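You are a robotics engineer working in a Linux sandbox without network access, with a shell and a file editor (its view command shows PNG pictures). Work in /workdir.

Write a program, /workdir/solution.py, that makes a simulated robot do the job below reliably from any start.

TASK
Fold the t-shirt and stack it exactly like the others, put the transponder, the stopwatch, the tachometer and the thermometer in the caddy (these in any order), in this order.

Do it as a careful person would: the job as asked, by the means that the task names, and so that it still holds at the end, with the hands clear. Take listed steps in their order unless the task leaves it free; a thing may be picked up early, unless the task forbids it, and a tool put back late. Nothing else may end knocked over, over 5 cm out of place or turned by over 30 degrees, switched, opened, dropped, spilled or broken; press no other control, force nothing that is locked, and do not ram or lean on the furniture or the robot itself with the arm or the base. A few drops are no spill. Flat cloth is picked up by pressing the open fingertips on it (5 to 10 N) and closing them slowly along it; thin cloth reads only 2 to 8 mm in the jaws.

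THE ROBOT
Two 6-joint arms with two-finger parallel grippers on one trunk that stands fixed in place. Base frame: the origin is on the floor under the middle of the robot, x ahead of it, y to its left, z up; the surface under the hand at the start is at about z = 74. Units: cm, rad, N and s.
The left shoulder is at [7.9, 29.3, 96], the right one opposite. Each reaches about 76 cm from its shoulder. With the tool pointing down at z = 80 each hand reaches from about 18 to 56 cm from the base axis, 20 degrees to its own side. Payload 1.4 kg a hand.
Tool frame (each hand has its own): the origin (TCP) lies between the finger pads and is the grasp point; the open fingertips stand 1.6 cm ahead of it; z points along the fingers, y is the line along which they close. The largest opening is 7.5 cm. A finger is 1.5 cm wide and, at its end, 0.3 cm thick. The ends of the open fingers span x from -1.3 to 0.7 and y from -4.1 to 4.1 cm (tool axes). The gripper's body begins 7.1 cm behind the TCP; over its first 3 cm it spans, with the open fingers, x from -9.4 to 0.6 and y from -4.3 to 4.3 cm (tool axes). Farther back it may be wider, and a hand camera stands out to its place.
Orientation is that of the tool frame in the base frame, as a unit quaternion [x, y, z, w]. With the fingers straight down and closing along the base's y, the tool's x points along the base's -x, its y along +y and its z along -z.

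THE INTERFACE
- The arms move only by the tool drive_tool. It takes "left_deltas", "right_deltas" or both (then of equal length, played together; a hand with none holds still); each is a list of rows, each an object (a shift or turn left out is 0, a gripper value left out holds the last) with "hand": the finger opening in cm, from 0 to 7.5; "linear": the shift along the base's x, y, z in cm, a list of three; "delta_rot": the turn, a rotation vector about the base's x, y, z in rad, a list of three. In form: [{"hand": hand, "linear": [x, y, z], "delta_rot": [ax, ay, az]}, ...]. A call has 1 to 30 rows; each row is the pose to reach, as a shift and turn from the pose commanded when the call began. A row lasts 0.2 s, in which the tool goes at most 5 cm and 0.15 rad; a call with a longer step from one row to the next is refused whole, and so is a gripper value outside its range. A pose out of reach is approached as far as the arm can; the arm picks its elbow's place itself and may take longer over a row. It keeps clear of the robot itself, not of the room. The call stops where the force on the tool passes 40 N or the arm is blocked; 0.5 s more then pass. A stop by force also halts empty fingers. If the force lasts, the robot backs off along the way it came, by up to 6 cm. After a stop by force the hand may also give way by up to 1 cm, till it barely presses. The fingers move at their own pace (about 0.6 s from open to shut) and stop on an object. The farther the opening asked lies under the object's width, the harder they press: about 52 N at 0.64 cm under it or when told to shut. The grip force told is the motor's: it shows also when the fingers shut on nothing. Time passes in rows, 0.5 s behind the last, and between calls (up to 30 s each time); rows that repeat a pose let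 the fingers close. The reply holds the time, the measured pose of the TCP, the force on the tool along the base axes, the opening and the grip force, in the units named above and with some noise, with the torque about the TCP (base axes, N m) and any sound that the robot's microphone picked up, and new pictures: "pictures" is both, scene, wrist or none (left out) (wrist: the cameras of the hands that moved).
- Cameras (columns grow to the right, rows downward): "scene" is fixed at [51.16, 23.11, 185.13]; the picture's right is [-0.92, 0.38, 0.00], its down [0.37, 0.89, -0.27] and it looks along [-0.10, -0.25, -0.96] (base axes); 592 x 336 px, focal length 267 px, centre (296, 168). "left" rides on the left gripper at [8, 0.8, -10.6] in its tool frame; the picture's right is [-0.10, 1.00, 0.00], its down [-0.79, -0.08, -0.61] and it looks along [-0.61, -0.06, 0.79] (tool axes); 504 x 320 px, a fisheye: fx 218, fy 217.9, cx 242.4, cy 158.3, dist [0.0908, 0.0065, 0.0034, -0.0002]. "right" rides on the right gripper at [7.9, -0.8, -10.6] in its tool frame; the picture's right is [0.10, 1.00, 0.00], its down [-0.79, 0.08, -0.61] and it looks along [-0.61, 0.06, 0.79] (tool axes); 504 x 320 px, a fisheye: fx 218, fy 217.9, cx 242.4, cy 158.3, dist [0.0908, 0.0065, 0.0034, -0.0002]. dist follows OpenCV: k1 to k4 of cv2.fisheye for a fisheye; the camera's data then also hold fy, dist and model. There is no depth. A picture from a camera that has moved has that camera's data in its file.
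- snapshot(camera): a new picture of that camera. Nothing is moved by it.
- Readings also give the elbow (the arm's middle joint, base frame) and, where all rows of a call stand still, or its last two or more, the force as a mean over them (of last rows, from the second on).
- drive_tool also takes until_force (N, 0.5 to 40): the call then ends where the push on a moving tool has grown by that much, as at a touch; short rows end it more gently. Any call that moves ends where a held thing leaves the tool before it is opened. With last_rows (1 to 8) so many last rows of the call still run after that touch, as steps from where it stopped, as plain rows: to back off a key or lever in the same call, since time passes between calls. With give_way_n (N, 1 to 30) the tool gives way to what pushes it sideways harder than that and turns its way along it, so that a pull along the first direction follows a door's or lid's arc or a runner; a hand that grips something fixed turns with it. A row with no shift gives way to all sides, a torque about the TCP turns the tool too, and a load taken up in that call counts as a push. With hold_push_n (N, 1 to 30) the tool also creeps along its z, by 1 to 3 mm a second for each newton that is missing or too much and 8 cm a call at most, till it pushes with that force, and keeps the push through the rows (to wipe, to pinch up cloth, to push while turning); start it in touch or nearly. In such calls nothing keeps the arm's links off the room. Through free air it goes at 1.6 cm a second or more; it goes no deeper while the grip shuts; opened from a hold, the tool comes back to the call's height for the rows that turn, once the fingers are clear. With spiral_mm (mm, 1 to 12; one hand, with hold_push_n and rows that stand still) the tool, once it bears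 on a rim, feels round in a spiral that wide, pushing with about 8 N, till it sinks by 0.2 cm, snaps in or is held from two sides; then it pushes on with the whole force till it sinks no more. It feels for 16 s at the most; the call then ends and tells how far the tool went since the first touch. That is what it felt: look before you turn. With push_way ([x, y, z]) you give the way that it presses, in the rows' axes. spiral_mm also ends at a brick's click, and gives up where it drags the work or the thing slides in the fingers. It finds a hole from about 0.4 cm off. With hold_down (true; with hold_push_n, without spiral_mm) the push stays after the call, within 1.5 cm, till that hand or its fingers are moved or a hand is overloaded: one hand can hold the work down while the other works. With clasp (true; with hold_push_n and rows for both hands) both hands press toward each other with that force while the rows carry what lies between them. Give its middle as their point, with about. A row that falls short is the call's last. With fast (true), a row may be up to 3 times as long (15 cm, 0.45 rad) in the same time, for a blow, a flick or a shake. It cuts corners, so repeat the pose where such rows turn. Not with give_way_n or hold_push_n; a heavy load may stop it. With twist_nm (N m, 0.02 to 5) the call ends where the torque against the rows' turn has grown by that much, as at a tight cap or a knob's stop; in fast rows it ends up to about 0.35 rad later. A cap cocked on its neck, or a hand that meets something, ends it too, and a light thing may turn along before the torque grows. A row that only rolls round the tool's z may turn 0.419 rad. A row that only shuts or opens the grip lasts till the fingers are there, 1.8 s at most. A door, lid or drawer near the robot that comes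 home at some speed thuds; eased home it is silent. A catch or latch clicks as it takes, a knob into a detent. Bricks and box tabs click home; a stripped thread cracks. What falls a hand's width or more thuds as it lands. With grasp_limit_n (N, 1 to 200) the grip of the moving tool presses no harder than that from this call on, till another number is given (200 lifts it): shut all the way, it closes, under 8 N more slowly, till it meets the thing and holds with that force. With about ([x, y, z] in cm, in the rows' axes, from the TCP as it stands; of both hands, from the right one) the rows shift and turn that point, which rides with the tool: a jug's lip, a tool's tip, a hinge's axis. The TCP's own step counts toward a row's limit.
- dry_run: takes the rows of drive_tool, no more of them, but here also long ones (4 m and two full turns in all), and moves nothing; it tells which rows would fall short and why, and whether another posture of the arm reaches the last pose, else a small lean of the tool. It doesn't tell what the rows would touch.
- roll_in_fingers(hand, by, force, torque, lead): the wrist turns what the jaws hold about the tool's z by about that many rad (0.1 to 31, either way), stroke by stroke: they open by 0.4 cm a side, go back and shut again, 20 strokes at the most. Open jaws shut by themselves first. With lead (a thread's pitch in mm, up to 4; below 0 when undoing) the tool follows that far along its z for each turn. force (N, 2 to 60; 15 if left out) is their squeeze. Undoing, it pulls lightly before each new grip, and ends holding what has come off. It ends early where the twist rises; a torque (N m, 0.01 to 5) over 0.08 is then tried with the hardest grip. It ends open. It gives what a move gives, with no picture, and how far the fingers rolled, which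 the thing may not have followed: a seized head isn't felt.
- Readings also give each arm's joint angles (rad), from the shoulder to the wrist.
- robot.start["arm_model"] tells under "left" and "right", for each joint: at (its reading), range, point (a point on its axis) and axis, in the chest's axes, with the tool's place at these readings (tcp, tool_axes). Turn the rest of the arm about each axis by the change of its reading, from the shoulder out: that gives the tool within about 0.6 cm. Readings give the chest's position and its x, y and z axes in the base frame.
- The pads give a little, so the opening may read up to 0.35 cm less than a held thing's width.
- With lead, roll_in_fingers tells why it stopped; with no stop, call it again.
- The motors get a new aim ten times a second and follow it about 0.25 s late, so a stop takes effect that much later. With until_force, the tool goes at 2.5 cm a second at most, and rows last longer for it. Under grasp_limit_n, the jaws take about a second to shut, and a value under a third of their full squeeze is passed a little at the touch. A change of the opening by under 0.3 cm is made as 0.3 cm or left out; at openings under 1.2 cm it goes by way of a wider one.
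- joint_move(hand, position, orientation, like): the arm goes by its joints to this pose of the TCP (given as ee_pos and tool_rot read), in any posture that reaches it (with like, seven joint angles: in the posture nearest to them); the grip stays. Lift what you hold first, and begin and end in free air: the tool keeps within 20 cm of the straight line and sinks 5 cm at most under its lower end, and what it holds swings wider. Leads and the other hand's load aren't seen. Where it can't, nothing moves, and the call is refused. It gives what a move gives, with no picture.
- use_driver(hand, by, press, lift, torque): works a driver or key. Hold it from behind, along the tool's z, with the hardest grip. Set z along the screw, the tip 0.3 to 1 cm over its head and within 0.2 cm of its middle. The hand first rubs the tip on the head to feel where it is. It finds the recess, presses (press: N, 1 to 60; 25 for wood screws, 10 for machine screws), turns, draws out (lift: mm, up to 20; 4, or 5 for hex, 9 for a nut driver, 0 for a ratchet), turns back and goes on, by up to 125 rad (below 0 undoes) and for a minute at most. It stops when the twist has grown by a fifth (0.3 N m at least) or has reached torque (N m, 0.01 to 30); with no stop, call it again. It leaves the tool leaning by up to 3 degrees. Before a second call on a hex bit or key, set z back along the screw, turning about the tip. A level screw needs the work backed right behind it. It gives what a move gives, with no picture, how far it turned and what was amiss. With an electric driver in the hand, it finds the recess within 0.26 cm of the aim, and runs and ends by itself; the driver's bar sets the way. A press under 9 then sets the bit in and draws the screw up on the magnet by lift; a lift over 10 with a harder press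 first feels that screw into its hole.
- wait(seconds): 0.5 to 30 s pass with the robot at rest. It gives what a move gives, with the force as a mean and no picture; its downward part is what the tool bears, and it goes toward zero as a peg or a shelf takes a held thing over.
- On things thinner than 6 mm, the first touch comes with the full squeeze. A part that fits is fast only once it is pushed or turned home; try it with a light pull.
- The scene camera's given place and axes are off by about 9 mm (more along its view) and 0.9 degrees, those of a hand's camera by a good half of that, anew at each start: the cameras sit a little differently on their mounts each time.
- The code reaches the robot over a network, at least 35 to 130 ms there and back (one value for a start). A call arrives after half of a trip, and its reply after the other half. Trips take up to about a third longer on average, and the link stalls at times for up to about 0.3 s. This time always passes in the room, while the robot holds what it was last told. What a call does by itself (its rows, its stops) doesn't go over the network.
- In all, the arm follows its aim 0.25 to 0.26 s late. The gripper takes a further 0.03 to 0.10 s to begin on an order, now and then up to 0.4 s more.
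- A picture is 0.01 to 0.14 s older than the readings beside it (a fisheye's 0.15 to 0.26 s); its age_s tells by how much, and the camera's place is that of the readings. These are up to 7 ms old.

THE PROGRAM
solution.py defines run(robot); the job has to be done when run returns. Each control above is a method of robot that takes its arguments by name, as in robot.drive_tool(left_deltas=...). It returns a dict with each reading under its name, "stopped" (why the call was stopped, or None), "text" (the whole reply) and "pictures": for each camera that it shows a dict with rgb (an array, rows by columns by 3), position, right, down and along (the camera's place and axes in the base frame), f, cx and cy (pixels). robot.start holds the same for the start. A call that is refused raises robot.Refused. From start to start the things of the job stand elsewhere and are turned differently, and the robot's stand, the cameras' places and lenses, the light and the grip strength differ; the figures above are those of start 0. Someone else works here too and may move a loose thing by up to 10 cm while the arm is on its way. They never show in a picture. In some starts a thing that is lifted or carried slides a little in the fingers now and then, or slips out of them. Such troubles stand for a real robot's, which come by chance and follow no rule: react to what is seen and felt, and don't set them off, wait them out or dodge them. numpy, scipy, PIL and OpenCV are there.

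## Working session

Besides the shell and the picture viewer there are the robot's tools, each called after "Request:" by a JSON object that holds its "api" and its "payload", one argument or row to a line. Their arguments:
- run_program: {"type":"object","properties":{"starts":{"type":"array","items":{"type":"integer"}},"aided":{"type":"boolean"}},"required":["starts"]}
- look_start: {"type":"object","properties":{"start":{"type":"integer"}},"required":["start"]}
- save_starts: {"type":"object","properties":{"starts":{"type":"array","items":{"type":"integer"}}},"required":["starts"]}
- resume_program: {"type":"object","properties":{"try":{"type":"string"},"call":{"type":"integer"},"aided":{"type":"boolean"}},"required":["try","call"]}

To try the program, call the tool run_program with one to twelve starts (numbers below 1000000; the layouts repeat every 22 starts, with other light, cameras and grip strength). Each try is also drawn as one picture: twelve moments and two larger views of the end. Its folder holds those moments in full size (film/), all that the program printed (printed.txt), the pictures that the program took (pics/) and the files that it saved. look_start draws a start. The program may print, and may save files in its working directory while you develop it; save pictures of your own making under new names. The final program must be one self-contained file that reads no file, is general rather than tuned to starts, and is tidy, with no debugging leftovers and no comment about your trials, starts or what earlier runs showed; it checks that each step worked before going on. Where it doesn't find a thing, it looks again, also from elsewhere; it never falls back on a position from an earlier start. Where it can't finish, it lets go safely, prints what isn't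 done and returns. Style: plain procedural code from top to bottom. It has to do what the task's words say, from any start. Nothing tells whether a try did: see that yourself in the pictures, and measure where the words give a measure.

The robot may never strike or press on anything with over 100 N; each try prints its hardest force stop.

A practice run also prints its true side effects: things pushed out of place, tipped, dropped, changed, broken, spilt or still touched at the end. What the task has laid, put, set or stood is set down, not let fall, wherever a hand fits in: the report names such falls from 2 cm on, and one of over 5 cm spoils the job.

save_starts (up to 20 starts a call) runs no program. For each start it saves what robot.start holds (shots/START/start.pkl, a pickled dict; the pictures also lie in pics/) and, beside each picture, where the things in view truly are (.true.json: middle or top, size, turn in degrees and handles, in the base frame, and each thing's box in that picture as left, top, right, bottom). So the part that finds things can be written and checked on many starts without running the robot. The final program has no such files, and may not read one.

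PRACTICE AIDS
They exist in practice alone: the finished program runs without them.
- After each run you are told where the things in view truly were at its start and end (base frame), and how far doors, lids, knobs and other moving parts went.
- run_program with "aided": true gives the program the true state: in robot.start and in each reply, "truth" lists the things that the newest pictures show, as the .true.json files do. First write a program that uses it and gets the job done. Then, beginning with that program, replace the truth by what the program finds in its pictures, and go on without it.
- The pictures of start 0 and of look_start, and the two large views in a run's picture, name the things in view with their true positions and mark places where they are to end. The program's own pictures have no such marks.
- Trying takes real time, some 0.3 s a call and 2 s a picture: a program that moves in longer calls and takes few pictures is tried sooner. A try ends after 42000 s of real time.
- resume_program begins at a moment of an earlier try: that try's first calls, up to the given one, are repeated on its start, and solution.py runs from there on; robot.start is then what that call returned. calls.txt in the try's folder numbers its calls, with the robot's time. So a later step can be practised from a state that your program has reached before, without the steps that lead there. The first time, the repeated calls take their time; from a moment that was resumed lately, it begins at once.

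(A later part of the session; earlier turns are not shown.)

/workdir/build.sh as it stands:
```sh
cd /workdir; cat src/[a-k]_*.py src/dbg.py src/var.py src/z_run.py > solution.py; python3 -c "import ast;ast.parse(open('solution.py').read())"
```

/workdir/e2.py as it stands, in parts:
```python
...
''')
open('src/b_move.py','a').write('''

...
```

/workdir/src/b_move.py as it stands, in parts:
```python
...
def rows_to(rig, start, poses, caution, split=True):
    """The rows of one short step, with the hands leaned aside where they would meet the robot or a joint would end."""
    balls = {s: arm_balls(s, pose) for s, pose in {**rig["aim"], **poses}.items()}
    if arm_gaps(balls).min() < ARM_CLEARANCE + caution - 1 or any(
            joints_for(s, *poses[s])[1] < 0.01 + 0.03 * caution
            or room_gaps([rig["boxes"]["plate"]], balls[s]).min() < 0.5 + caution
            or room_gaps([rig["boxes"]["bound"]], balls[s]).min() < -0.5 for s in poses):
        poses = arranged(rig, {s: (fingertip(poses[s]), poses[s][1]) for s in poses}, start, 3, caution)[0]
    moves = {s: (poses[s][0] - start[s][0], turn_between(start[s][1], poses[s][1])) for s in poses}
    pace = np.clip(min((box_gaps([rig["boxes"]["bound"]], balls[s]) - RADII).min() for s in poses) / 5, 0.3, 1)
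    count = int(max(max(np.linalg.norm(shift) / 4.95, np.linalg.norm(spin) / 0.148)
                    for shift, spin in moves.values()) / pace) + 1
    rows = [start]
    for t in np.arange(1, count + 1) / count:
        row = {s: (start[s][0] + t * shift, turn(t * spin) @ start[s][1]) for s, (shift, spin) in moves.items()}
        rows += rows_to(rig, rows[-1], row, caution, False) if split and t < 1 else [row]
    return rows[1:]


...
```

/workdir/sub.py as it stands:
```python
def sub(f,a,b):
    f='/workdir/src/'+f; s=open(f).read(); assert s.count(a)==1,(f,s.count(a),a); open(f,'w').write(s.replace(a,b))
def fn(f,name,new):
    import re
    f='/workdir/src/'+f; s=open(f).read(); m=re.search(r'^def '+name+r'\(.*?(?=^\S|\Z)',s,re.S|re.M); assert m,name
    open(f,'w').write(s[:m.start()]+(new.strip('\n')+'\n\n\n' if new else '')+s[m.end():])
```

```bash
cd /workdir && cat src/k_*.py src/dbg.py src/var.py src/z_run.py; cat t6.py t9.py fake.py
```

```text
# ---------------------------------------------------------------- the instruments

HALF_SIZE = {"tachometer": (3.2, 1.7), "transponder": (1.7, 1.3), "thermometer": (3.3, 1.4), "stopwatch": (2.6, 2.4)}
SLOTS = {"transponder": (3.6, -4.1), "thermometer": (3.2, 2.0), "stopwatch": (-2.6, -3.6), "tachometer": (-3.2, 2.8)}
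CARRY_HEIGHT = 4.6


def locate_instruments(rig, picture):
    """Updates the boxes of the instruments that the picture shows whole, and gives their names."""
    outlines = {name: find_mark(picture, name) for name in SLOTS}
    outlines = {name: outline for name, outline in outlines.items() if outline is not None}
    for name, outline in outlines.items():
        _, _, angle, length, width, top = box_round(outline, TABLE + 2)
        if name == "stopwatch":
            display = morph(covered(outline), cv2.MORPH_ERODE, 3) & ~colour_mask(plan_view(picture, TABLE + 1), name)
            for patch in patches(display, 20)[:1]:
                angle, width, length = box_round(PLAN[patch], top)[2:5]
        rig["boxes"][name] = (*hull_centre(outline), angle + np.pi / 2 * (width > length), *HALF_SIZE[name], top)
    return set(outlines)


def look_at_instruments(rig):
    """Finds the instruments and the caddy from above, or else with the left hand's camera. Gives the names seen."""
    overview(rig)
    picture = take_picture(rig, "scene")
    rig["boxes"]["caddy"] = caddy = find_caddy(picture) or rig["boxes"]["caddy"]
    seen = locate_instruments(rig, picture)
    for x, y, z in ((caddy[0] - 4, -3, 22), (38, -6, 24), (50, -9, 20), (46, 3, 18), (40, -30, 26)):
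        if len(seen) < len(SLOTS):
            drive(rig, *free_way(rig, {"left": pose_at("left", [x, caddy[1] + y, TABLE + z])}, {"left": 7.5}, 2))
            seen |= locate_instruments(rig, take_picture(rig, "left"))
    note_items(rig, seen)
    return seen


def boxes_beside(rig, name):
    """All that an instrument and the fingers on it have to keep clear of, with the caddy as its four walls."""
    caddy = np.array(rig["boxes"]["caddy"])
    walls = [(*placed(caddy, 7.8 * level(angle)[:2]), caddy[2] + angle, 0.2, 8, CADDY_TOP)
             for angle in np.pi / 2 * np.arange(4)]
    return [box for other, box in rig["boxes"].items() if other not in (name, "caddy")] + walls


def hand_corners(pose, gap):
    """The two fingertips and the corners of the gripper's body at this opening."""
    half = [(-0.3, gap / 2 + 0.35, 1.6), (0, gap / 2 + 2.7, -6.4), (-8, gap / 2 + 2.7, -6.4), (-9.4, 4.3, -7.1),
            (-9.4, 4.3, -10.1)]
    return pose[0] + np.array([(x, sign * y, z) for x, y, z in half for sign in (1, -1)]) @ pose[1].T


def plan_grip(rig, name):
    """How to grip an instrument: the fingertips' point, the tool's axes, their tilt aside, and the opening; or None."""
    box, others, best = rig["boxes"][name], boxes_beside(rig, name), (np.inf, None)
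    for tilt, spare, quarter, skew, lean in itertools.product((0, 0.17, -0.17, 0.3, -0.3), (2.6, 1.5), range(4),
                                                              0.18 * np.arange(-4, 5), 0.12 * np.arange(-2, 7)):
        width = 2 * box[4 - quarter % 2]
        gap = min(width / np.cos(skew) + abs(skew) + spare, 7.5)
        cost = ((1 if name == "stopwatch" else 4) * skew ** 2 + 2 * (lean - 0.05) ** 2 - 2 * min(lean, 0) + 18 * tilt ** 2
                + 0.1 * width + 2 * max(width - 4.8, 0) + 0.6 * (2.6 - spare))
        axes = tool_axes(box[2] + quarter * np.pi / 2 + skew, lean) @ turn([tilt, 0, 0])
        point = at_height(box, TOUCH_LEVEL + abs(tilt) * width / 2) + 1.5 * axes[2, 1] * axes[:, 1] * [1, 1, 0]
        pose = tip_pose(point, axes)
        q, margin = joints_for("left", *pose)
        if margin > 0.1 and cost < best[0]:
            corners = np.vstack([hand_corners(pose, gap), hand_corners(pose, width)[:2]])
            cost += (0.03 * q[5] ** 2 + 3 * max(0.75 - q[2], 0) + failed_before(rig, pose)
                     + 3 * (np.maximum(1.2 - box_gaps(others, corners), 0) ** 2).sum()
                     + 9 * max(0.6 - box_gaps([rig["boxes"]["bound"]], corners).min(), 0)
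                     + 2 * (np.maximum(0.8 - room_gaps(others, arm_balls("left", pose)), 0) ** 2).sum())
            best = min(best, (cost, (point, axes, tilt, gap)), key=lambda option: option[0])
    return best[1]


def left_at(rig, point, axes, height=0.0, force=0.0):
    return {"left": aimed(rig, "left", within_reach("left", *tip_pose(point + height * UP, axes)), force)}


def touch_down(rig, point, axes):
    """Lowers the left fingertips lightly onto the point from just above it. False if they meet something else."""
    point = point + np.clip(point - true_tip(rig, "left"), -1, 1) * [0.6, 0.6, 0]
    return (drive(rig, stage(left_at(rig, point, axes, 0.2), step=0.9), stage(left_at(rig, point, axes, 0, 2), hold=1))
            and true_tip(rig, "left")[2] < point[2] + 1)


def open_and_rise(rig, gap):
    point, axes = true_tip(rig, "left"), rig["aim"]["left"][1]
    drive(rig, stage(hands={"left": min(gap, 7.5)}, hold=1), stage(shifted(rig, ["left"], 4.5 * UP), step=1.5),
          stage(left_at(rig, point + max(30 - point[0], 0) * level(0), axes, 14)), grasp_limit_n=200)


def take_instrument(rig, name):
    """The left hand looks closely at an instrument, grips it and lifts it. Gives axes that hold it level, or None."""
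    seen = False
    for distance in (9, 13, 9):
        plan = plan_grip(rig, name)
        if plan is None:
            return None
        point, axes, _, gap = plan
        above = point - distance * axes[:, 2]
        above[1] -= max(2.5 - box_gaps([rig["boxes"]["bound"]], hand_corners(tip_pose(above, axes), 7.5)).min(), 0)
        drive(rig, *free_way(rig, left_at(rig, above, axes), {"left": 7.5}))
        seen = name in locate_instruments(rig, take_picture(rig, "left"))
        if seen and np.linalg.norm(point[:2] - rig["boxes"][name][:2]) < 2.5:
            break
    point, axes, tilt, gap = plan_grip(rig, name) or plan
    note_items(rig, [name], "GRIP", seen, axes[:, 2].round(2).tolist(), round(wrapped(yaw_of(axes) - rig["boxes"][name][2]), 2), tilt)
    if not seen and not failed_before(rig, tip_pose(point, axes)):
        rig["failed grips"].append(tip_pose(point, axes))
        return None
    if (drive(rig, stage(hands={"left": gap}), stage(left_at(rig, point, axes, 4), step=2, hold=1))
            and touch_down(rig, point, axes) and drive(rig, stage(hands={"left": 0}, hold=1), grasp_limit_n=30)
            and 1.2 < opening(rig, "left") < gap - 0.7
            and drive(rig, stage(left_at(rig, at_height(point, TOUCH_LEVEL), axes, CARRY_HEIGHT), step=1.7))):
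        return axes @ turn([-tilt, 0, 0])
    rig["failed grips"].append(tip_pose(point, axes))
    open_and_rise(rig, gap)
    return None


def set_down(rig, axes, point, yaw):
    """Carries the instrument low to this point and lowers it there, or just beside it. False if there is no room."""
    start, caddy, axes = true_tip(rig, "left"), rig["boxes"]["caddy"], turn((yaw - yaw_of(axes)) * UP) @ axes
    inward, height = unit(at_height(caddy, point[2]) - point), CARRY_HEIGHT
    stages = [stage(shifted(rig, ["left"], [0, min(box_gaps([rig["boxes"]["bound"]], [start])[0] - 11, 0), 0]), step=2)]
    if box_gaps([caddy], [point])[0] < 0:
        height += 0.7
        stages.append(stage(left_at(rig, at_height(point + 12 * unit(start - point), CADDY_TOP + 3.3), axes), step=2.5))
    for place in point + np.outer([0, 1, -0.8], inward):
        if (drive(rig, *stages, stage(left_at(rig, place, axes, height), step=2.5, hold=1))
                and touch_down(rig, place, axes) or opening(rig, "left") < 1.2):
            note("SET", point, true_tip(rig, "left"))
            return True
        stages = []
    return False


def set_aside(rig, name, axes):
    spot = free_spot(rig, name)[0]
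    set_down(rig, axes, at_height(spot, TOUCH_LEVEL), spot[2])
    open_and_rise(rig, opening(rig, "left") + 2)


def free_spot(rig, name):
    """The place for an instrument, within easy reach and out of the shirt's way, with most room round it."""
    others, room = boxes_beside(rig, name), rim(CORNERS * (np.array(HALF_SIZE[name]) + [0.5, 2]))[0]
    frames = [np.array([x, y, bearing("left", (x, y))]) for x in np.arange(rig["boxes"]["caddy"][0] + 12, 63)
              for y in rig["middle"] + np.arange(31, 56)]
    gaps = [min(box_gaps(others, np.insert(placed(frame, room), 2, TABLE, axis=1)).min(),
                box_gaps([rig["boxes"]["bound"]], [at_height(frame, TABLE)])[0] - 6.5) for frame in frames]
    return max(zip(frames, gaps), key=lambda spot: min(spot[1], 2.5)
               - 0.15 * max(np.linalg.norm(spot[0][:2] - ARM_BASE["left"][:2]) - 50, 0)
               - 0.02 * np.linalg.norm(spot[0][:2] - rig["boxes"][name][:2]))


def make_room(rig):
    """Moves aside the instruments that lie where the shirt will be spread."""
    for _ in range(5):
        seen = look_at_instruments(rig)
        edges = {name: placed(np.array(rig["boxes"][name]), CORNERS * HALF_SIZE[name])[:, 1].min() for name in seen}
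        names = [name for name in seen if edges[name] < rig["middle"] + 26.5 and free_spot(rig, name)[1] > 0.5]
        if not names:
            return
        name = min(names, key=edges.get)
        axes = take_instrument(rig, name)
        if axes is not None:
            set_aside(rig, name, axes)


def overhang(rig, name):
    """How far an instrument reaches out over the caddy's floor; below 0 it lies inside."""
    ends = placed(np.array(rig["boxes"][name]), CORNERS * [HALF_SIZE[name][0] + 0.7 * (name == "thermometer"), 0.5])
    return np.abs(seen_from(np.array(rig["boxes"]["caddy"]), ends)).max() - CADDY_HALF[0]


def fill_caddy(rig):
    """Puts the instruments in the caddy; one that is gripped at a slant is first set down nearer and gripped anew."""
    tries, drifts, last = dict.fromkeys(SLOTS, 0), [np.zeros(2)], {}
    while True:
        seen = look_at_instruments(rig)
        drifts += [rig["boxes"][name][:2] - place[:2] for name, place in last.items()
                   if name in seen and np.linalg.norm(rig["boxes"][name][:2] - place[:2]) < 2.5] * 2
        outside = [name for name in SLOTS if name not in seen or overhang(rig, name) > 0.15 * tries[name] - 0.15]
        names, last = [name for name in outside if name in seen and tries[name] < 7], {}
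        if not names:
            break
        name = min(names, key=tries.get)
        tries[name] += 1
        axes, caddy = take_instrument(rig, name), np.array(rig["boxes"]["caddy"])
        if axes is None:
            continue
        slot = at_height(placed(caddy, SLOTS[name]) - np.mean(drifts, 0), TOUCH_LEVEL + 0.4)
        if -0.38 < axes[2, 0] < 0.05 and set_down(rig, axes, slot, caddy[2] + np.pi / 2):
            last = {name: true_tip(rig, "left")}
            open_and_rise(rig, opening(rig, "left") + 1.4)
        else:
            set_aside(rig, name, axes)
    if outside:
        raise GivenUp("not in the caddy: " + ", ".join(outside))



import builtins, pickle, time, types, traceback, zlib
np.set_printoptions(precision=1, suppress=True, linewidth=170, legacy='1.25')
DBG = dict(t0=time.time(), n=0, truth=None)
def note(*a):
    with open('log.txt', 'a') as f: builtins.print(*a, file=f)
def spy(robot):
    DBG['start'] = robot.start; variant(layout_id(robot) if robot.start.get('truth') else 0)
    def wrap(name):
        def call(**k):
            r = getattr(robot, name)(**k); DBG['calls'] = DBG.get('calls', 0) + 1
            if name == 'dry_run':
                if 'every row' not in r['text']: note('DRY', r['text'][:150])
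                return r
            DBG['n'] += 1
            who = '/'.join(f.name for f in traceback.extract_stack()[:-1] if f.filename == spy.__code__.co_filename and f.name not in ('run', 'drive', 'main', 'fold_shirt', 'raw_picture', 'take_picture', '<dictcomp>', '<listcomp>'))
            extra = [l[:170] for l in r['text'].split('\n') if not l.startswith(('left_', 'right_', 'chest', 't:', 'stops so')) and 'joints allow' not in l]
            line = f"#{DBG['n']} t={r.get('t')} real={time.time()-DBG['t0']:.0f} {who}"
            for s in SIDES:
                if s + '_deltas' in k:
                    line += f" {s[0].upper()}{np.array(r[s+'_ee_pos'])} F{np.array(r[s+'_ft_force']).round().astype(int)} g{r[s+'_finger_gap']}/{r[s+'_finger_force']:.0f}"
            note(line, ' !! ' + str(extra) if extra and name != 'snapshot' else '')
            for x in r.get('truth') or []:
                if 'own_corners' in x and x['name'].startswith('orange') and r['pictures']: DBG['truth'] = x
            save(dict(r, who=who, n=DBG['n'], args=k, call=DBG['calls'], **({'rig': {a: b for a, b in DBG['rig'].items() if a not in ('robot', 'reply')}} if name == 'snapshot' and 'middle' in DBG['rig'] else {}))); DBG['last'] = r
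            if r.get('t'): DBG['t'] = r['t']
            if name == 'snapshot' and k['camera'] == 'scene' and time.time() - DBG['t0'] > REAL_LIMIT - 1500 * ('spread' in who) and 'stack' not in who and 'final' not in who: raise GivenUp('time')
            return r
        return call
    def save(r):
        r = dict(r, pictures={c: dict(p, rgb=cv2.imencode('.png', p['rgb'], [cv2.IMWRITE_PNG_COMPRESSION, 1])[1]) for c, p in r['pictures'].items()})
        with open('log.pkl', 'ab') as f: pickle.dump(r, f)
    save(dict(robot.start, who='start', n=0, args={}))
    return types.SimpleNamespace(start=robot.start, Refused=robot.Refused, **{n: wrap(n) for n in ('drive_tool', 'snapshot', 'wait', 'dry_run', 'joint_move')})

LAYOUTS={0: {'transponder': [40.1, 29.0], 'stopwatch': [51.9, 40.1], 'tachometer': [40.3, 39.9], 'thermometer': [63.9, 26.0]}, 1: {'transponder': [51.3, 25.2], 'stopwatch': [44.9, 30.3], 'tachometer': [53.6, 36.7], 'thermometer': [60.6, 24.1]}, 2: {'transponder': [43.2, 30.4], 'stopwatch': [44.0, 40.7], 'tachometer': [52.8, 39.0], 'thermometer': [61.3, 30.1]}, 3: {'transponder': [44.0, 33.5], 'stopwatch': [55.4, 50.1], 'tachometer': [51.2, 43.2], 'thermometer': [59.4, 32.2]}, 4: {'transponder': [64.3, 21.9], 'stopwatch': [55.1, 39.6], 'tachometer': [42.2, 31.2], 'thermometer': [48.8, 25.7]}, 5: {'transponder': [46.2, 33.2], 'stopwatch': [59.9, 41.8], 'tachometer': [47.4, 55.3], 'thermometer': [57.7, 32.3]}, 6: {'transponder': [43.4, 28.9], 'stopwatch': [53.9, 34.3], 'tachometer': [62.2, 32.8], 'thermometer': [51.7, 26.2]}, 7: {'transponder': [41.6, 33.4], 'stopwatch': [50.6, 48.0], 'tachometer': [49.7, 37.9], 'thermometer': [53.9, 29.7]}, 8: {'transponder': [53.3, 21.9], 'stopwatch': [47.3, 41.0], 'tachometer': [47.1, 32.0], 'thermometer': [62.6, 22.6]}, 9: {'transponder':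 [47.8, 36.0], 'stopwatch': [43.4, 45.5], 'tachometer': [43.8, 53.5], 'thermometer': [61.8, 34.0]}, 10: {'transponder': [43.1, 40.7], 'stopwatch': [44.0, 50.7], 'tachometer': [66.4, 47.5], 'thermometer': [52.1, 35.9]}, 11: {'transponder': [51.3, 21.9], 'stopwatch': [69.4, 28.3], 'tachometer': [43.7, 43.1], 'thermometer': [59.5, 22.5]}, 12: {'transponder': [45.9, 30.0], 'stopwatch': [44.7, 37.9], 'tachometer': [66.9, 32.7], 'thermometer': [53.4, 23.9]}, 13: {'transponder': [41.9, 23.9], 'stopwatch': [52.1, 37.2], 'tachometer': [65.7, 27.5], 'thermometer': [48.0, 23.3]}, 14: {'transponder': [56.2, 19.4], 'stopwatch': [47.8, 42.8], 'tachometer': [51.5, 33.6], 'thermometer': [61.8, 23.6]}, 15: {'transponder': [42.2, 29.0], 'stopwatch': [47.4, 44.8], 'tachometer': [57.9, 39.3], 'thermometer': [49.7, 28.8]}, 16: {'transponder': [44.6, 36.3], 'stopwatch': [62.5, 38.0], 'tachometer': [42.8, 50.6], 'thermometer': [52.1, 33.4]}, 17: {'transponder': [47.2, 23.6], 'stopwatch': [52.3, 41.1], 'tachometer': [55.1, 31.9], 'thermometer': [56.5, 19.5]}, 18: {'transponder': [45.7, 36.2], 'stopwatch': [46.4, 50.7], 'tachometer': [63.7, 41.1], 'thermometer': [62.3, 32.1]}, 19: {'transponder': [47.6, 34.7], 'stopwatch': [43.3, 43.0], 'tachometer': [55.9, 48.2], 'thermometer': [58.5, 35.2]}, 20: {'transponder': [44.9, 24.9], 'stopwatch': [68.3, 37.4], 'tachometer': [44.5, 34.4], 'thermometer': [53.0, 24.9]}, 21: {'transponder': [48.0, 25.8], 'stopwatch': [56.1, 42.5], 'tachometer': [50.1, 33.9], 'thermometer': [68.3, 23.1]}}
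def layout_id(robot):
    T={x['name']:x for x in robot.start['truth']}
    return min(LAYOUTS,key=lambda i:np.mean([np.linalg.norm(np.subtract(T[n]['centre'][:2],p)) for n,p in LAYOUTS[i].items() if n in T]))
def brief():
    t=DBG['truth']
    return t and ' '.join(f"{n}{np.array(p)}" for n,p in zip('ABCDN',t['own_corners']+[t['neck']]))+f" top {t['top_z']} open {t['lies_open']}"

def note_survey(rig):
    T={x['name']:x for x in (DBG['start'].get('truth') or [])[::-1]}
    for n,b in rig['boxes'].items():
        t=T.get({'pile':'folded club t-shirt'}.get(n,n))
        if n!='plate': note('BOX',n,np.array(b),t and ('err',np.array(b[:2])-t['centre'][:2],round((np.degrees(b[2])-t['yaw']+45)%90-45,1)))
def note_match(frame,agreement,mask,white,face_up):
    note('MATCH',frame.round(2).tolist(),'agree',round(agreement.mean(),2),'area',area_of(mask),'white',area_of(white),face_up)
def peek(rig):
    for c in ('scene','left','right'): rig['robot'].snapshot(camera=c)
    note('PEEK',brief()); return True
def final_look(rig):
    raw_picture(rig,'scene'); p=rig['boxes']['pile']; note('END',DBG['truth'],[x for x in DBG['last'].get('truth') or [] if x['name'].startswith('folded')])
    drive(rig,stage({'right':pose_at('right',[p[0]-5,p[1],101],0,-0.15)},{'right':7.5},hold=1)); raw_picture(rig,'right')
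def note_rig(rig): DBG['rig']=rig
def note_items(rig,names,*a):
    T={x['name']:x for x in DBG['last'].get('truth') or []}
    note('ITEMS',*a,*[f"{n[:3]}{np.array(rig['boxes'][n][:2])}"+(f"e{np.array(rig['boxes'][n][:2])-T[n]['centre'][:2]}a{(np.degrees(rig['boxes'][n][2])-T[n]['yaw']+90*(n=='transponder'))%180-90:.0f}t{T[n]['tilt']}" if n in T else '') for n in sorted(names)+['caddy']*(not a)])
MODE='full'; REAL_LIMIT=6500
def variant(i):
    global END,SLACK,SIDE_GRIPS,SIDE_TARGETS
    END=1 if i%3==2 else -1
    SLACK=(2.5,0.5)[i%2]
    SIDE_GRIPS=np.array([[13.9,2.0],([21.0,36.2],[18.5,37.8])[i%2]]); SIDE_TARGETS=np.array([[23.0,-7.0],([25.0,42.5],[22.5,44.1])[i%2]])
    note('VARIANT',i,'end',END,'slack',SLACK)

def run(robot):
    robot = spy(robot)
    rig = {"robot": robot, "reply": robot.start, "boxes": {"plate": ROBOT_PLATE, "bound": (0, 300, 0, 1, 1, 0)},
           "shut on cloth": set(), "failed grips": [],
           "fixes": {"scene": np.zeros(6), "left": np.zeros(12), "right": np.zeros(12)}}
    rig["aim"] = {s: measured(rig, s) for s in SIDES}
    note_rig(rig)
    try:
        survey(rig)
        make_room(rig)
        if MODE != "items":
            fold_shirt(rig)
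        fill_caddy(rig)
    except GivenUp as reason:
        print("Not done:", reason)
import sys,time; sys.path.insert(0,'/workdir')
import numpy as np,pickle
from fake import *
from replay import program
ns=program(); globals().update({k:v for k,v in ns.items() if not k.startswith('__')})
ns['JOINT_STIFFNESS']*=1e3
V='-v' in sys.argv
if V: ns['note']=print
ns['peek']=ns['final_look']=lambda r:True
ns['take_picture']=lambda r,c:None; ns['hanging_length']=lambda p,t:48
def poly(fr,P): return covered(placed(fr,np.array(P,float)))
for st in map(int,[a for a in sys.argv[1:] if a!='-v']):
    f,rig=true_rig(ns,st); rng=np.random.default_rng(st); y=rig['middle']; [rig['boxes'].pop(n) for n in SLOTS if rig['boxes'][n][1]<y+29]; ns['variant'](st)
    S=dict(mask=np.linalg.norm(PLAN-[44,y],axis=2)<11,white=np.zeros(PLAN.shape[:2],bool),n=0)
    print('--',st,'middle',round(y,1))
    def sm(rig,p):
        if rig['shut on cloth']:
            h=list(rig['shut on cloth'])[0]; return poly(np.array([47,y,0]),[[-6,-14*SIGN[h]],[6,-14*SIGN[h]],[6,20*SIGN[h]],[-6,20*SIGN[h]]]),None
        return S['mask'],S['white']
    ns['shirt_mask']=sm
    def ou(rig,h):
        open_up(rig,h); a=rng.choice([-1,1])*rng.uniform(.5,1)+np.pi*rng.integers(2); fr=np.r_[[42,y]-placed([0,0,a],[0,24]),a]
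        S['mask']=poly(fr,SHIRT); S['white']=poly(fr,CORNERS*4+[0,29])&bool(rng.integers(2))
    def lbs(rig,m,fr,up):
        lay_by_side(rig,m,fr,up); fr=rig['places'][int(rng.integers(2))]; S['fr']=fr; S['mask']=poly(fr,SHIRT); S['white']=S['white']&False; return True
    def fs(rig,m,fr,side):
        fold_side(rig,m,fr,side); S['n']+=1
        S['mask']=poly(S['fr'],STRIP if S['n']>1 else np.vstack([STRIP_HALF*[side,1],HALF_SHIRT[::-1]*[-side,1]]))
    def fh(rig,m,fr):
        fold_hem(rig,m,fr); P=STRIP.copy(); P[:,1]=np.maximum(P[:,1],23); S['mask']=poly(S['fr'],P)
    ns.update(open_up=ou,lay_by_side=lbs,fold_side=fs,fold_hem=fh)
    t=time.time(); ns['fold_shirt'](rig); print('   sim',f.r['t'],'cpu',round(time.time()-t,1))
exec(open('/workdir/t6.py').read())
for who,tr in f.rows:
    if 'stack_packet/glide' in who or 'stack_packet/let_go' in who:
        print(who)
        for a,b in list(zip(tr['left'],tr['right']))[::3]: print('  ',fingertip(a),a[1][:,2].round(2).tolist(),round(wrapped(yaw_of(a[1])),2),fingertip(b),b[1][:,2].round(2).tolist(),round(wrapped(yaw_of(b[1])),2),round(arm_gaps(dict(left=arm_balls('left',a),right=arm_balls('right',b))).min(),1))
# kinematic stand-in for the robot: checks step limits, reach and clearances of a program's rows
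import pickle,json,numpy as np,traceback
from scipy.spatial.transform import Rotation
class Refused(Exception): pass
class Fake:
    Refused=Refused
    def __init__(s,ns,start=0):
        s.ns=ns; s.start=pickle.load(open(f'/workdir/shots/{start}/start.pkl','rb'))
        s.start['truth']=json.load(open(f'/workdir/shots/{start}/pics/000_scene.true.json'))['things']; s.r=dict(s.start); s.rig=None; s.rows=[]
    def drive_tool(s,**k):
        ns=s.ns; r=dict(s.r,text='',pictures={},stopped=None); tr={}
        who='/'.join(f.name for f in traceback.extract_stack()[:-1] if f.filename=='sol' and f.name not in('drive','fold_shirt','spread_shirt'))
        worst=(0,)
        for side in ('left','right'):
            p=np.array(r[side+'_ee_pos']); R=Rotation.from_quat(r[side+'_tool_rot']); a=(p,R); tr[side]=[(p,R.as_matrix())]
            for row in k.get(side+'_deltas',[]):
                b=(p+row['linear'],Rotation.from_rotvec(row['delta_rot'])*R); f=3 if k.get('fast') else 1
                assert np.linalg.norm(b[0]-a[0])<=5*f and (b[1]*a[1].inv()).magnitude()<=.15*f,'step '+who
                m=ns['joints_for'](side,b[0],b[1].as_matrix())
                if m[1]<worst[0]: worst=(round(m[1],2),side,b[0],m[0].round(2).tolist())
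                a=b; tr[side].append((b[0],b[1].as_matrix()))
                if 'hand' in row: r[side+'_finger_gap']=max(row['hand'],0.3)
            r[side+'_ee_pos']=a[0].tolist(); r[side+'_tool_rot']=a[1].as_quat().tolist()
        if worst[0]<0: print('   REACH',*worst,who)
        n=max(len(v) for v in tr.values()); r['t']=round(r['t']+0.2*n+0.4,1)
        B=[{x:ns['arm_balls'](x,v[min(i,len(v)-1)]) for x,v in tr.items()} for i in range(n)]
        g=min(ns['arm_gaps'](b).min() for b in B)
        if g<2.3: print('   GAP',round(g,1),who,[round(ns['arm_gaps'](b).min()) for b in B])
        if s.rig:
            g=min((ns['room_gaps']([bx],b[x]).min(),nm,x) for b in B for x in b if x+'_deltas' in k for nm,bx in s.rig['boxes'].items())
            if g[0]<-1: print('   ROOM',round(g[0],1),*g[1:],who)
        s.rows.append((who,tr)); s.r=r; return r
    def snapshot(s,camera): return dict(s.r,pictures={camera:s.start['pictures'][camera]})
    def dry_run(s,**k): return dict(text='every row is in reach')
    def wait(s,seconds): return s.r
def true_rig(ns,st):
    from replay import new_rig
    f=Fake(ns,st); rig=new_rig(ns,f); f.rig=rig; T={}
    for k in (st,st+22,st-22):
        try:
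            for c in ('scene','left','right'):
                for x in json.load(open(f'/workdir/shots/{k}/pics/000_{c}.true.json'))['things']: T.setdefault(x['name'],x)
        except FileNotFoundError: pass
    for n,x in T.items():
        if 'foot_top_z' in x:
            n={'folded club t-shirt':'pile'}.get(n,'basket' if 'basket' in n else n)
            rig['boxes'][n]=(*x['centre'][:2],np.radians(x['yaw']+90),x['size'][1]/2,x['size'][0]/2,x['foot_top_z'][1])
    B=rig['boxes']; outermost=max(b[1]+max(b[3:5]) for n,b in B.items() if n not in('plate','bound'))
    B['bound']=(50,max(outermost+2,B['caddy'][1]+17)+20,0,60,20,200)
    rig['middle']=(B['pile'][1]+10.3+B['caddy'][1]-8)/2
    return f,rig
```

```bash
cd /workdir && (timeout 500 python t6.py 1 3 5 6 > /tmp/a.txt 2>&1 & timeout 500 python t6.py 7 8 9 10 11 > /tmp/b.txt 2>&1; wait; cat /tmp/a.txt /tmp/b.txt | cut -c1-220)
```

```text
-- 1 middle -2.8
   sim 125.6 cpu 9.2
-- 3 middle 5.6
   sim 124.6 cpu 4.8
-- 5 middle 6.0
   sim 128.8 cpu 5.8
-- 6 middle 0.9
   sim 131.2 cpu 5.8
-- 7 middle 5.9
   sim 124.8 cpu 7.7
-- 8 middle -4.1
Traceback (most recent call last):
  File "/workdir/t6.py", line 32, in <module>
    t=time.time(); ns['fold_shirt'](rig); print('   sim',f.r['t'],'cpu',round(time.time()-t,1))
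                   ~~~~~~~~~~~~~~~~^^^^^
  File "sol", line 1319, in fold_shirt
  File "sol", line 1181, in spread_shirt
  File "/workdir/t6.py", line 22, in ou
    open_up(rig,h); a=rng.choice([-1,1])*rng.uniform(.5,1)+np.pi*rng.integers(2); fr=np.r_[[42,y]-placed([0,0,a],[0,24]),a]
    ~~~~~~~^^^^^^^
  File "sol", line 1052, in open_up
  File "sol", line 343, in glide
  File "sol", line 270, in drive
  File "/workdir/fake.py", line 18, in drive_tool
    assert np.linalg.norm(b[0]-a[0])<=5*f and (b[1]*a[1].inv()).magnitude()<=.15*f,'step '+who
           ^^^^^^^^^^^^^^^^^^^^^^^^^^^^^^^^^^^^^^^^^^^^^^^^^^^^^^^^^^^^^^^^^^^^^^^
AssertionError: step open_up/glide
```

```bash
cd /workdir && python - <<'E'
from sub import *
sub('src/b_move.py','if split and t < 1 else [row]','if split and count > 1 else [row]')
E
sh build.sh; (timeout 500 python t6.py 8 9 10 11 12 13 14 > /tmp/a.txt 2>&1 & timeout 500 python t6.py 15 16 17 18 19 20 21 > /tmp/b.txt 2>&1; wait; cat /tmp/a.txt /tmp/b.txt | cut -c1-220); timeout 100 python t9.py 4 | cut -c1-200
```

```text
-- 8 middle -4.1
Traceback (most recent call last):
  File "/workdir/t6.py", line 32, in <module>
    t=time.time(); ns['fold_shirt'](rig); print('   sim',f.r['t'],'cpu',round(time.time()-t,1))
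                   ~~~~~~~~~~~~~~~~^^^^^
  File "sol", line 1319, in fold_shirt
  File "sol", line 1181, in spread_shirt
  File "/workdir/t6.py", line 22, in ou
    open_up(rig,h); a=rng.choice([-1,1])*rng.uniform(.5,1)+np.pi*rng.integers(2); fr=np.r_[[42,y]-placed([0,0,a],[0,24]),a]
    ~~~~~~~^^^^^^^
  File "sol", line 1052, in open_up
  File "sol", line 343, in glide
  File "sol", line 270, in drive
  File "/workdir/fake.py", line 18, in drive_tool
    assert np.linalg.norm(b[0]-a[0])<=5*f and (b[1]*a[1].inv()).magnitude()<=.15*f,'step '+who
           ^^^^^^^^^^^^^^^^^^^^^^^^^^^^^^^^^^^^^^^^^^^^^^^^^^^^^^^^^^^^^^^^^^^^^^^
AssertionError: step open_up/glide
-- 15 middle 0.6
   sim 129.0 cpu 8.0
-- 16 middle 6.9
   REACH -0.09 right [ 31.3 -17.3  56.5] [0.64, 1.2, 2.1, -0.04, -0.07, -2.15] lay_by_side/relay/glide
   ROOM -16.3 bound right lay_by_side/relay/glide
   ROOM -12.3 bound right lay_by_side/relay/glide
   sim 138.2 cpu 9.6
-- 17 middle -1.6
   sim 124.2 cpu 6.2
-- 18 middle 8.3
   sim 126.6 cpu 5.1
-- 19 middle 5.6
   sim 127.4 cpu 5.5
-- 20 middle -4.3
   sim 125.2 cpu 5.2
-- 21 middle -3.1
   sim 125.6 cpu 5.1
-- 4 middle -4.4
   sim 128.4 cpu 5.2
stack_packet/glide
   [38.2 -5.2 74.3] [0.15, -0.11, -0.98] 0.84 [50.8 -5.2 74.3] [-0.15, 0.17, -0.97] -1.41 5.5
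   [38.2 -6.2 82. ] [0.14, -0.02, -0.99] 0.67 [50.8 -6.2 82. ] [-0.12, 0.16, -0.98] -1.19 3.6
   [ 38.2 -10.5  90.6] [0.35, -0.05, -0.93] 0.56 [ 50.8 -10.5  90.7] [-0.03, 0.32, -0.95] -1.09 3.5
   [ 38.3 -14.   98. ] [0.5, -0.15, -0.86] 0.38 [ 50.4 -15.7  98. ] [0.08, 0.44, -0.9] -1.0 3.6
   [ 38.5 -15.3 101. ] [0.41, -0.32, -0.86] 0.15 [ 49.7 -20.2 101. ] [0.19, 0.37, -0.91] -0.79 3.6
   [ 39.  -17.1 102.5] [0.44, -0.39, -0.81] 0.09 [ 48.8 -24.3 102.6] [0.26, 0.25, -0.93] -0.69 4.7
   [ 40.  -20.3 102.5] [0.5, -0.38, -0.78] 0.53 [ 47.  -29.9 102.6] [0.27, 0.2, -0.94] -0.75 7.0
   [ 41.1 -23.5 102.6] [0.56, -0.37, -0.74] 1.05 [ 45.2 -35.4 102.6] [0.27, 0.16, -0.95] -0.8 6.0
   [ 41.3 -26.  102.5] [0.54, -0.51, -0.66] 0.56 [ 44.6 -37.9 102.5] [0.27, 0.09, -0.96] -0.94 8.6
   [ 41.4 -28.4 102.5] [0.52, -0.64, -0.56] -0.02 [ 44.1 -40.4 102.5] [0.26, 0.03, -0.97] -1.08 7.9
   [ 41.6 -30.8 102.5] [0.48, -0.76, -0.45] -0.56 [ 43.5 -43.  102.5] [0.24, -0.03, -0.97] -1.21 7.2
stack_packet/glide
   [ 41.6 -30.8 102.5] [0.48, -0.76, -0.45] -0.56 [ 43.5 -43.  102.5] [0.24, -0.03, -0.97] -1.21 7.2
   [ 41.7 -33.2 102.5] [0.42, -0.85, -0.32] -0.94 [ 42.9 -45.5 102.5] [0.22, -0.1, -0.97] -1.35 6.1
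   [ 41.9 -35.5 102.5] [0.35, -0.92, -0.18] -1.18 [ 42.4 -48.  102.6] [0.19, -0.16, -0.97] -1.49 5.6
   [ 44.6 -36.3 101.6] [0.35, -0.93, -0.06] -1.21 [ 44.8 -48.8 101.6] [0.19, -0.17, -0.97] -1.55 6.2
stack_packet/glide
   [ 46.  -36.2 101.1] [0.37, -0.93, -0.02] -1.2 [ 46.2 -48.8 101.1] [0.19, -0.17, -0.97] -1.56 6.5
   [ 43.  -36.3  97.1] [0.34, -0.92, -0.2] -1.24 [ 43.2 -48.8  97.1] [0.08, -0.08, -0.99] -1.53 6.5
   [ 37.3 -36.4  93.7] [0.32, -0.87, -0.37] -1.26 [ 37.5 -48.9  93.7] [0.12, -0.04, -0.99] -1.43 5.2
   [ 31.7 -36.5  90.3] [0.3, -0.8, -0.52] -1.31 [ 31.9 -49.   90.3] [0.17, -0.01, -0.99] -1.34 4.0
   [ 27.4 -36.6  86.3] [0.26, -0.76, -0.6] -1.37 [ 27.6 -49.1  86.3] [0.31, 0.06, -0.95] -1.21 4.8
   [ 23.7 -36.6  82.8] [0.12, -0.75, -0.65] -1.49 [ 24.  -49.2  82.8] [0.43, 0.12, -0.9] -1.06 5.8
   [ 21.5 -36.7  80.4] [-0.19, -0.78, -0.6] -1.72 [ 21.7 -49.2  80.4] [0.5, 0.22, -0.84] -0.91 7.6
stack_packet/let_go
   [ 21.5 -36.7  80.4] [-0.19, -0.78, -0.6] -1.72 [ 21.7 -49.2  80.4] [0.5, 0.22, -0.84] -0.91 7.6
   [ 20.8 -34.8  82.7] [-0.27, -0.76, -0.59] -1.75 [ 20.9 -51.1  82.4] [0.5, 0.22, -0.84] -0.91 7.4
   [ 21.5 -33.9  91.9] [-0.19, -0.78, -0.6] -1.72 [ 21.5 -52.1  91.4] [0.5, 0.22, -0.84] -0.91 6.9Traceback (most recent call last):
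  File "<stdin>", line 2, in <module>
  File "/workdir/sub.py", line 2, in sub
    f='/workdir/src/'+f; s=open(f).read(); assert s.count(a)==1,(f,s.count(a),a); open(f,'w').write(s.replace(a,b))
                           ~~~~^^^
FileNotFoundError: [Errno 2] No such file or directory: '/workdir/src/src/b_move.py'
```

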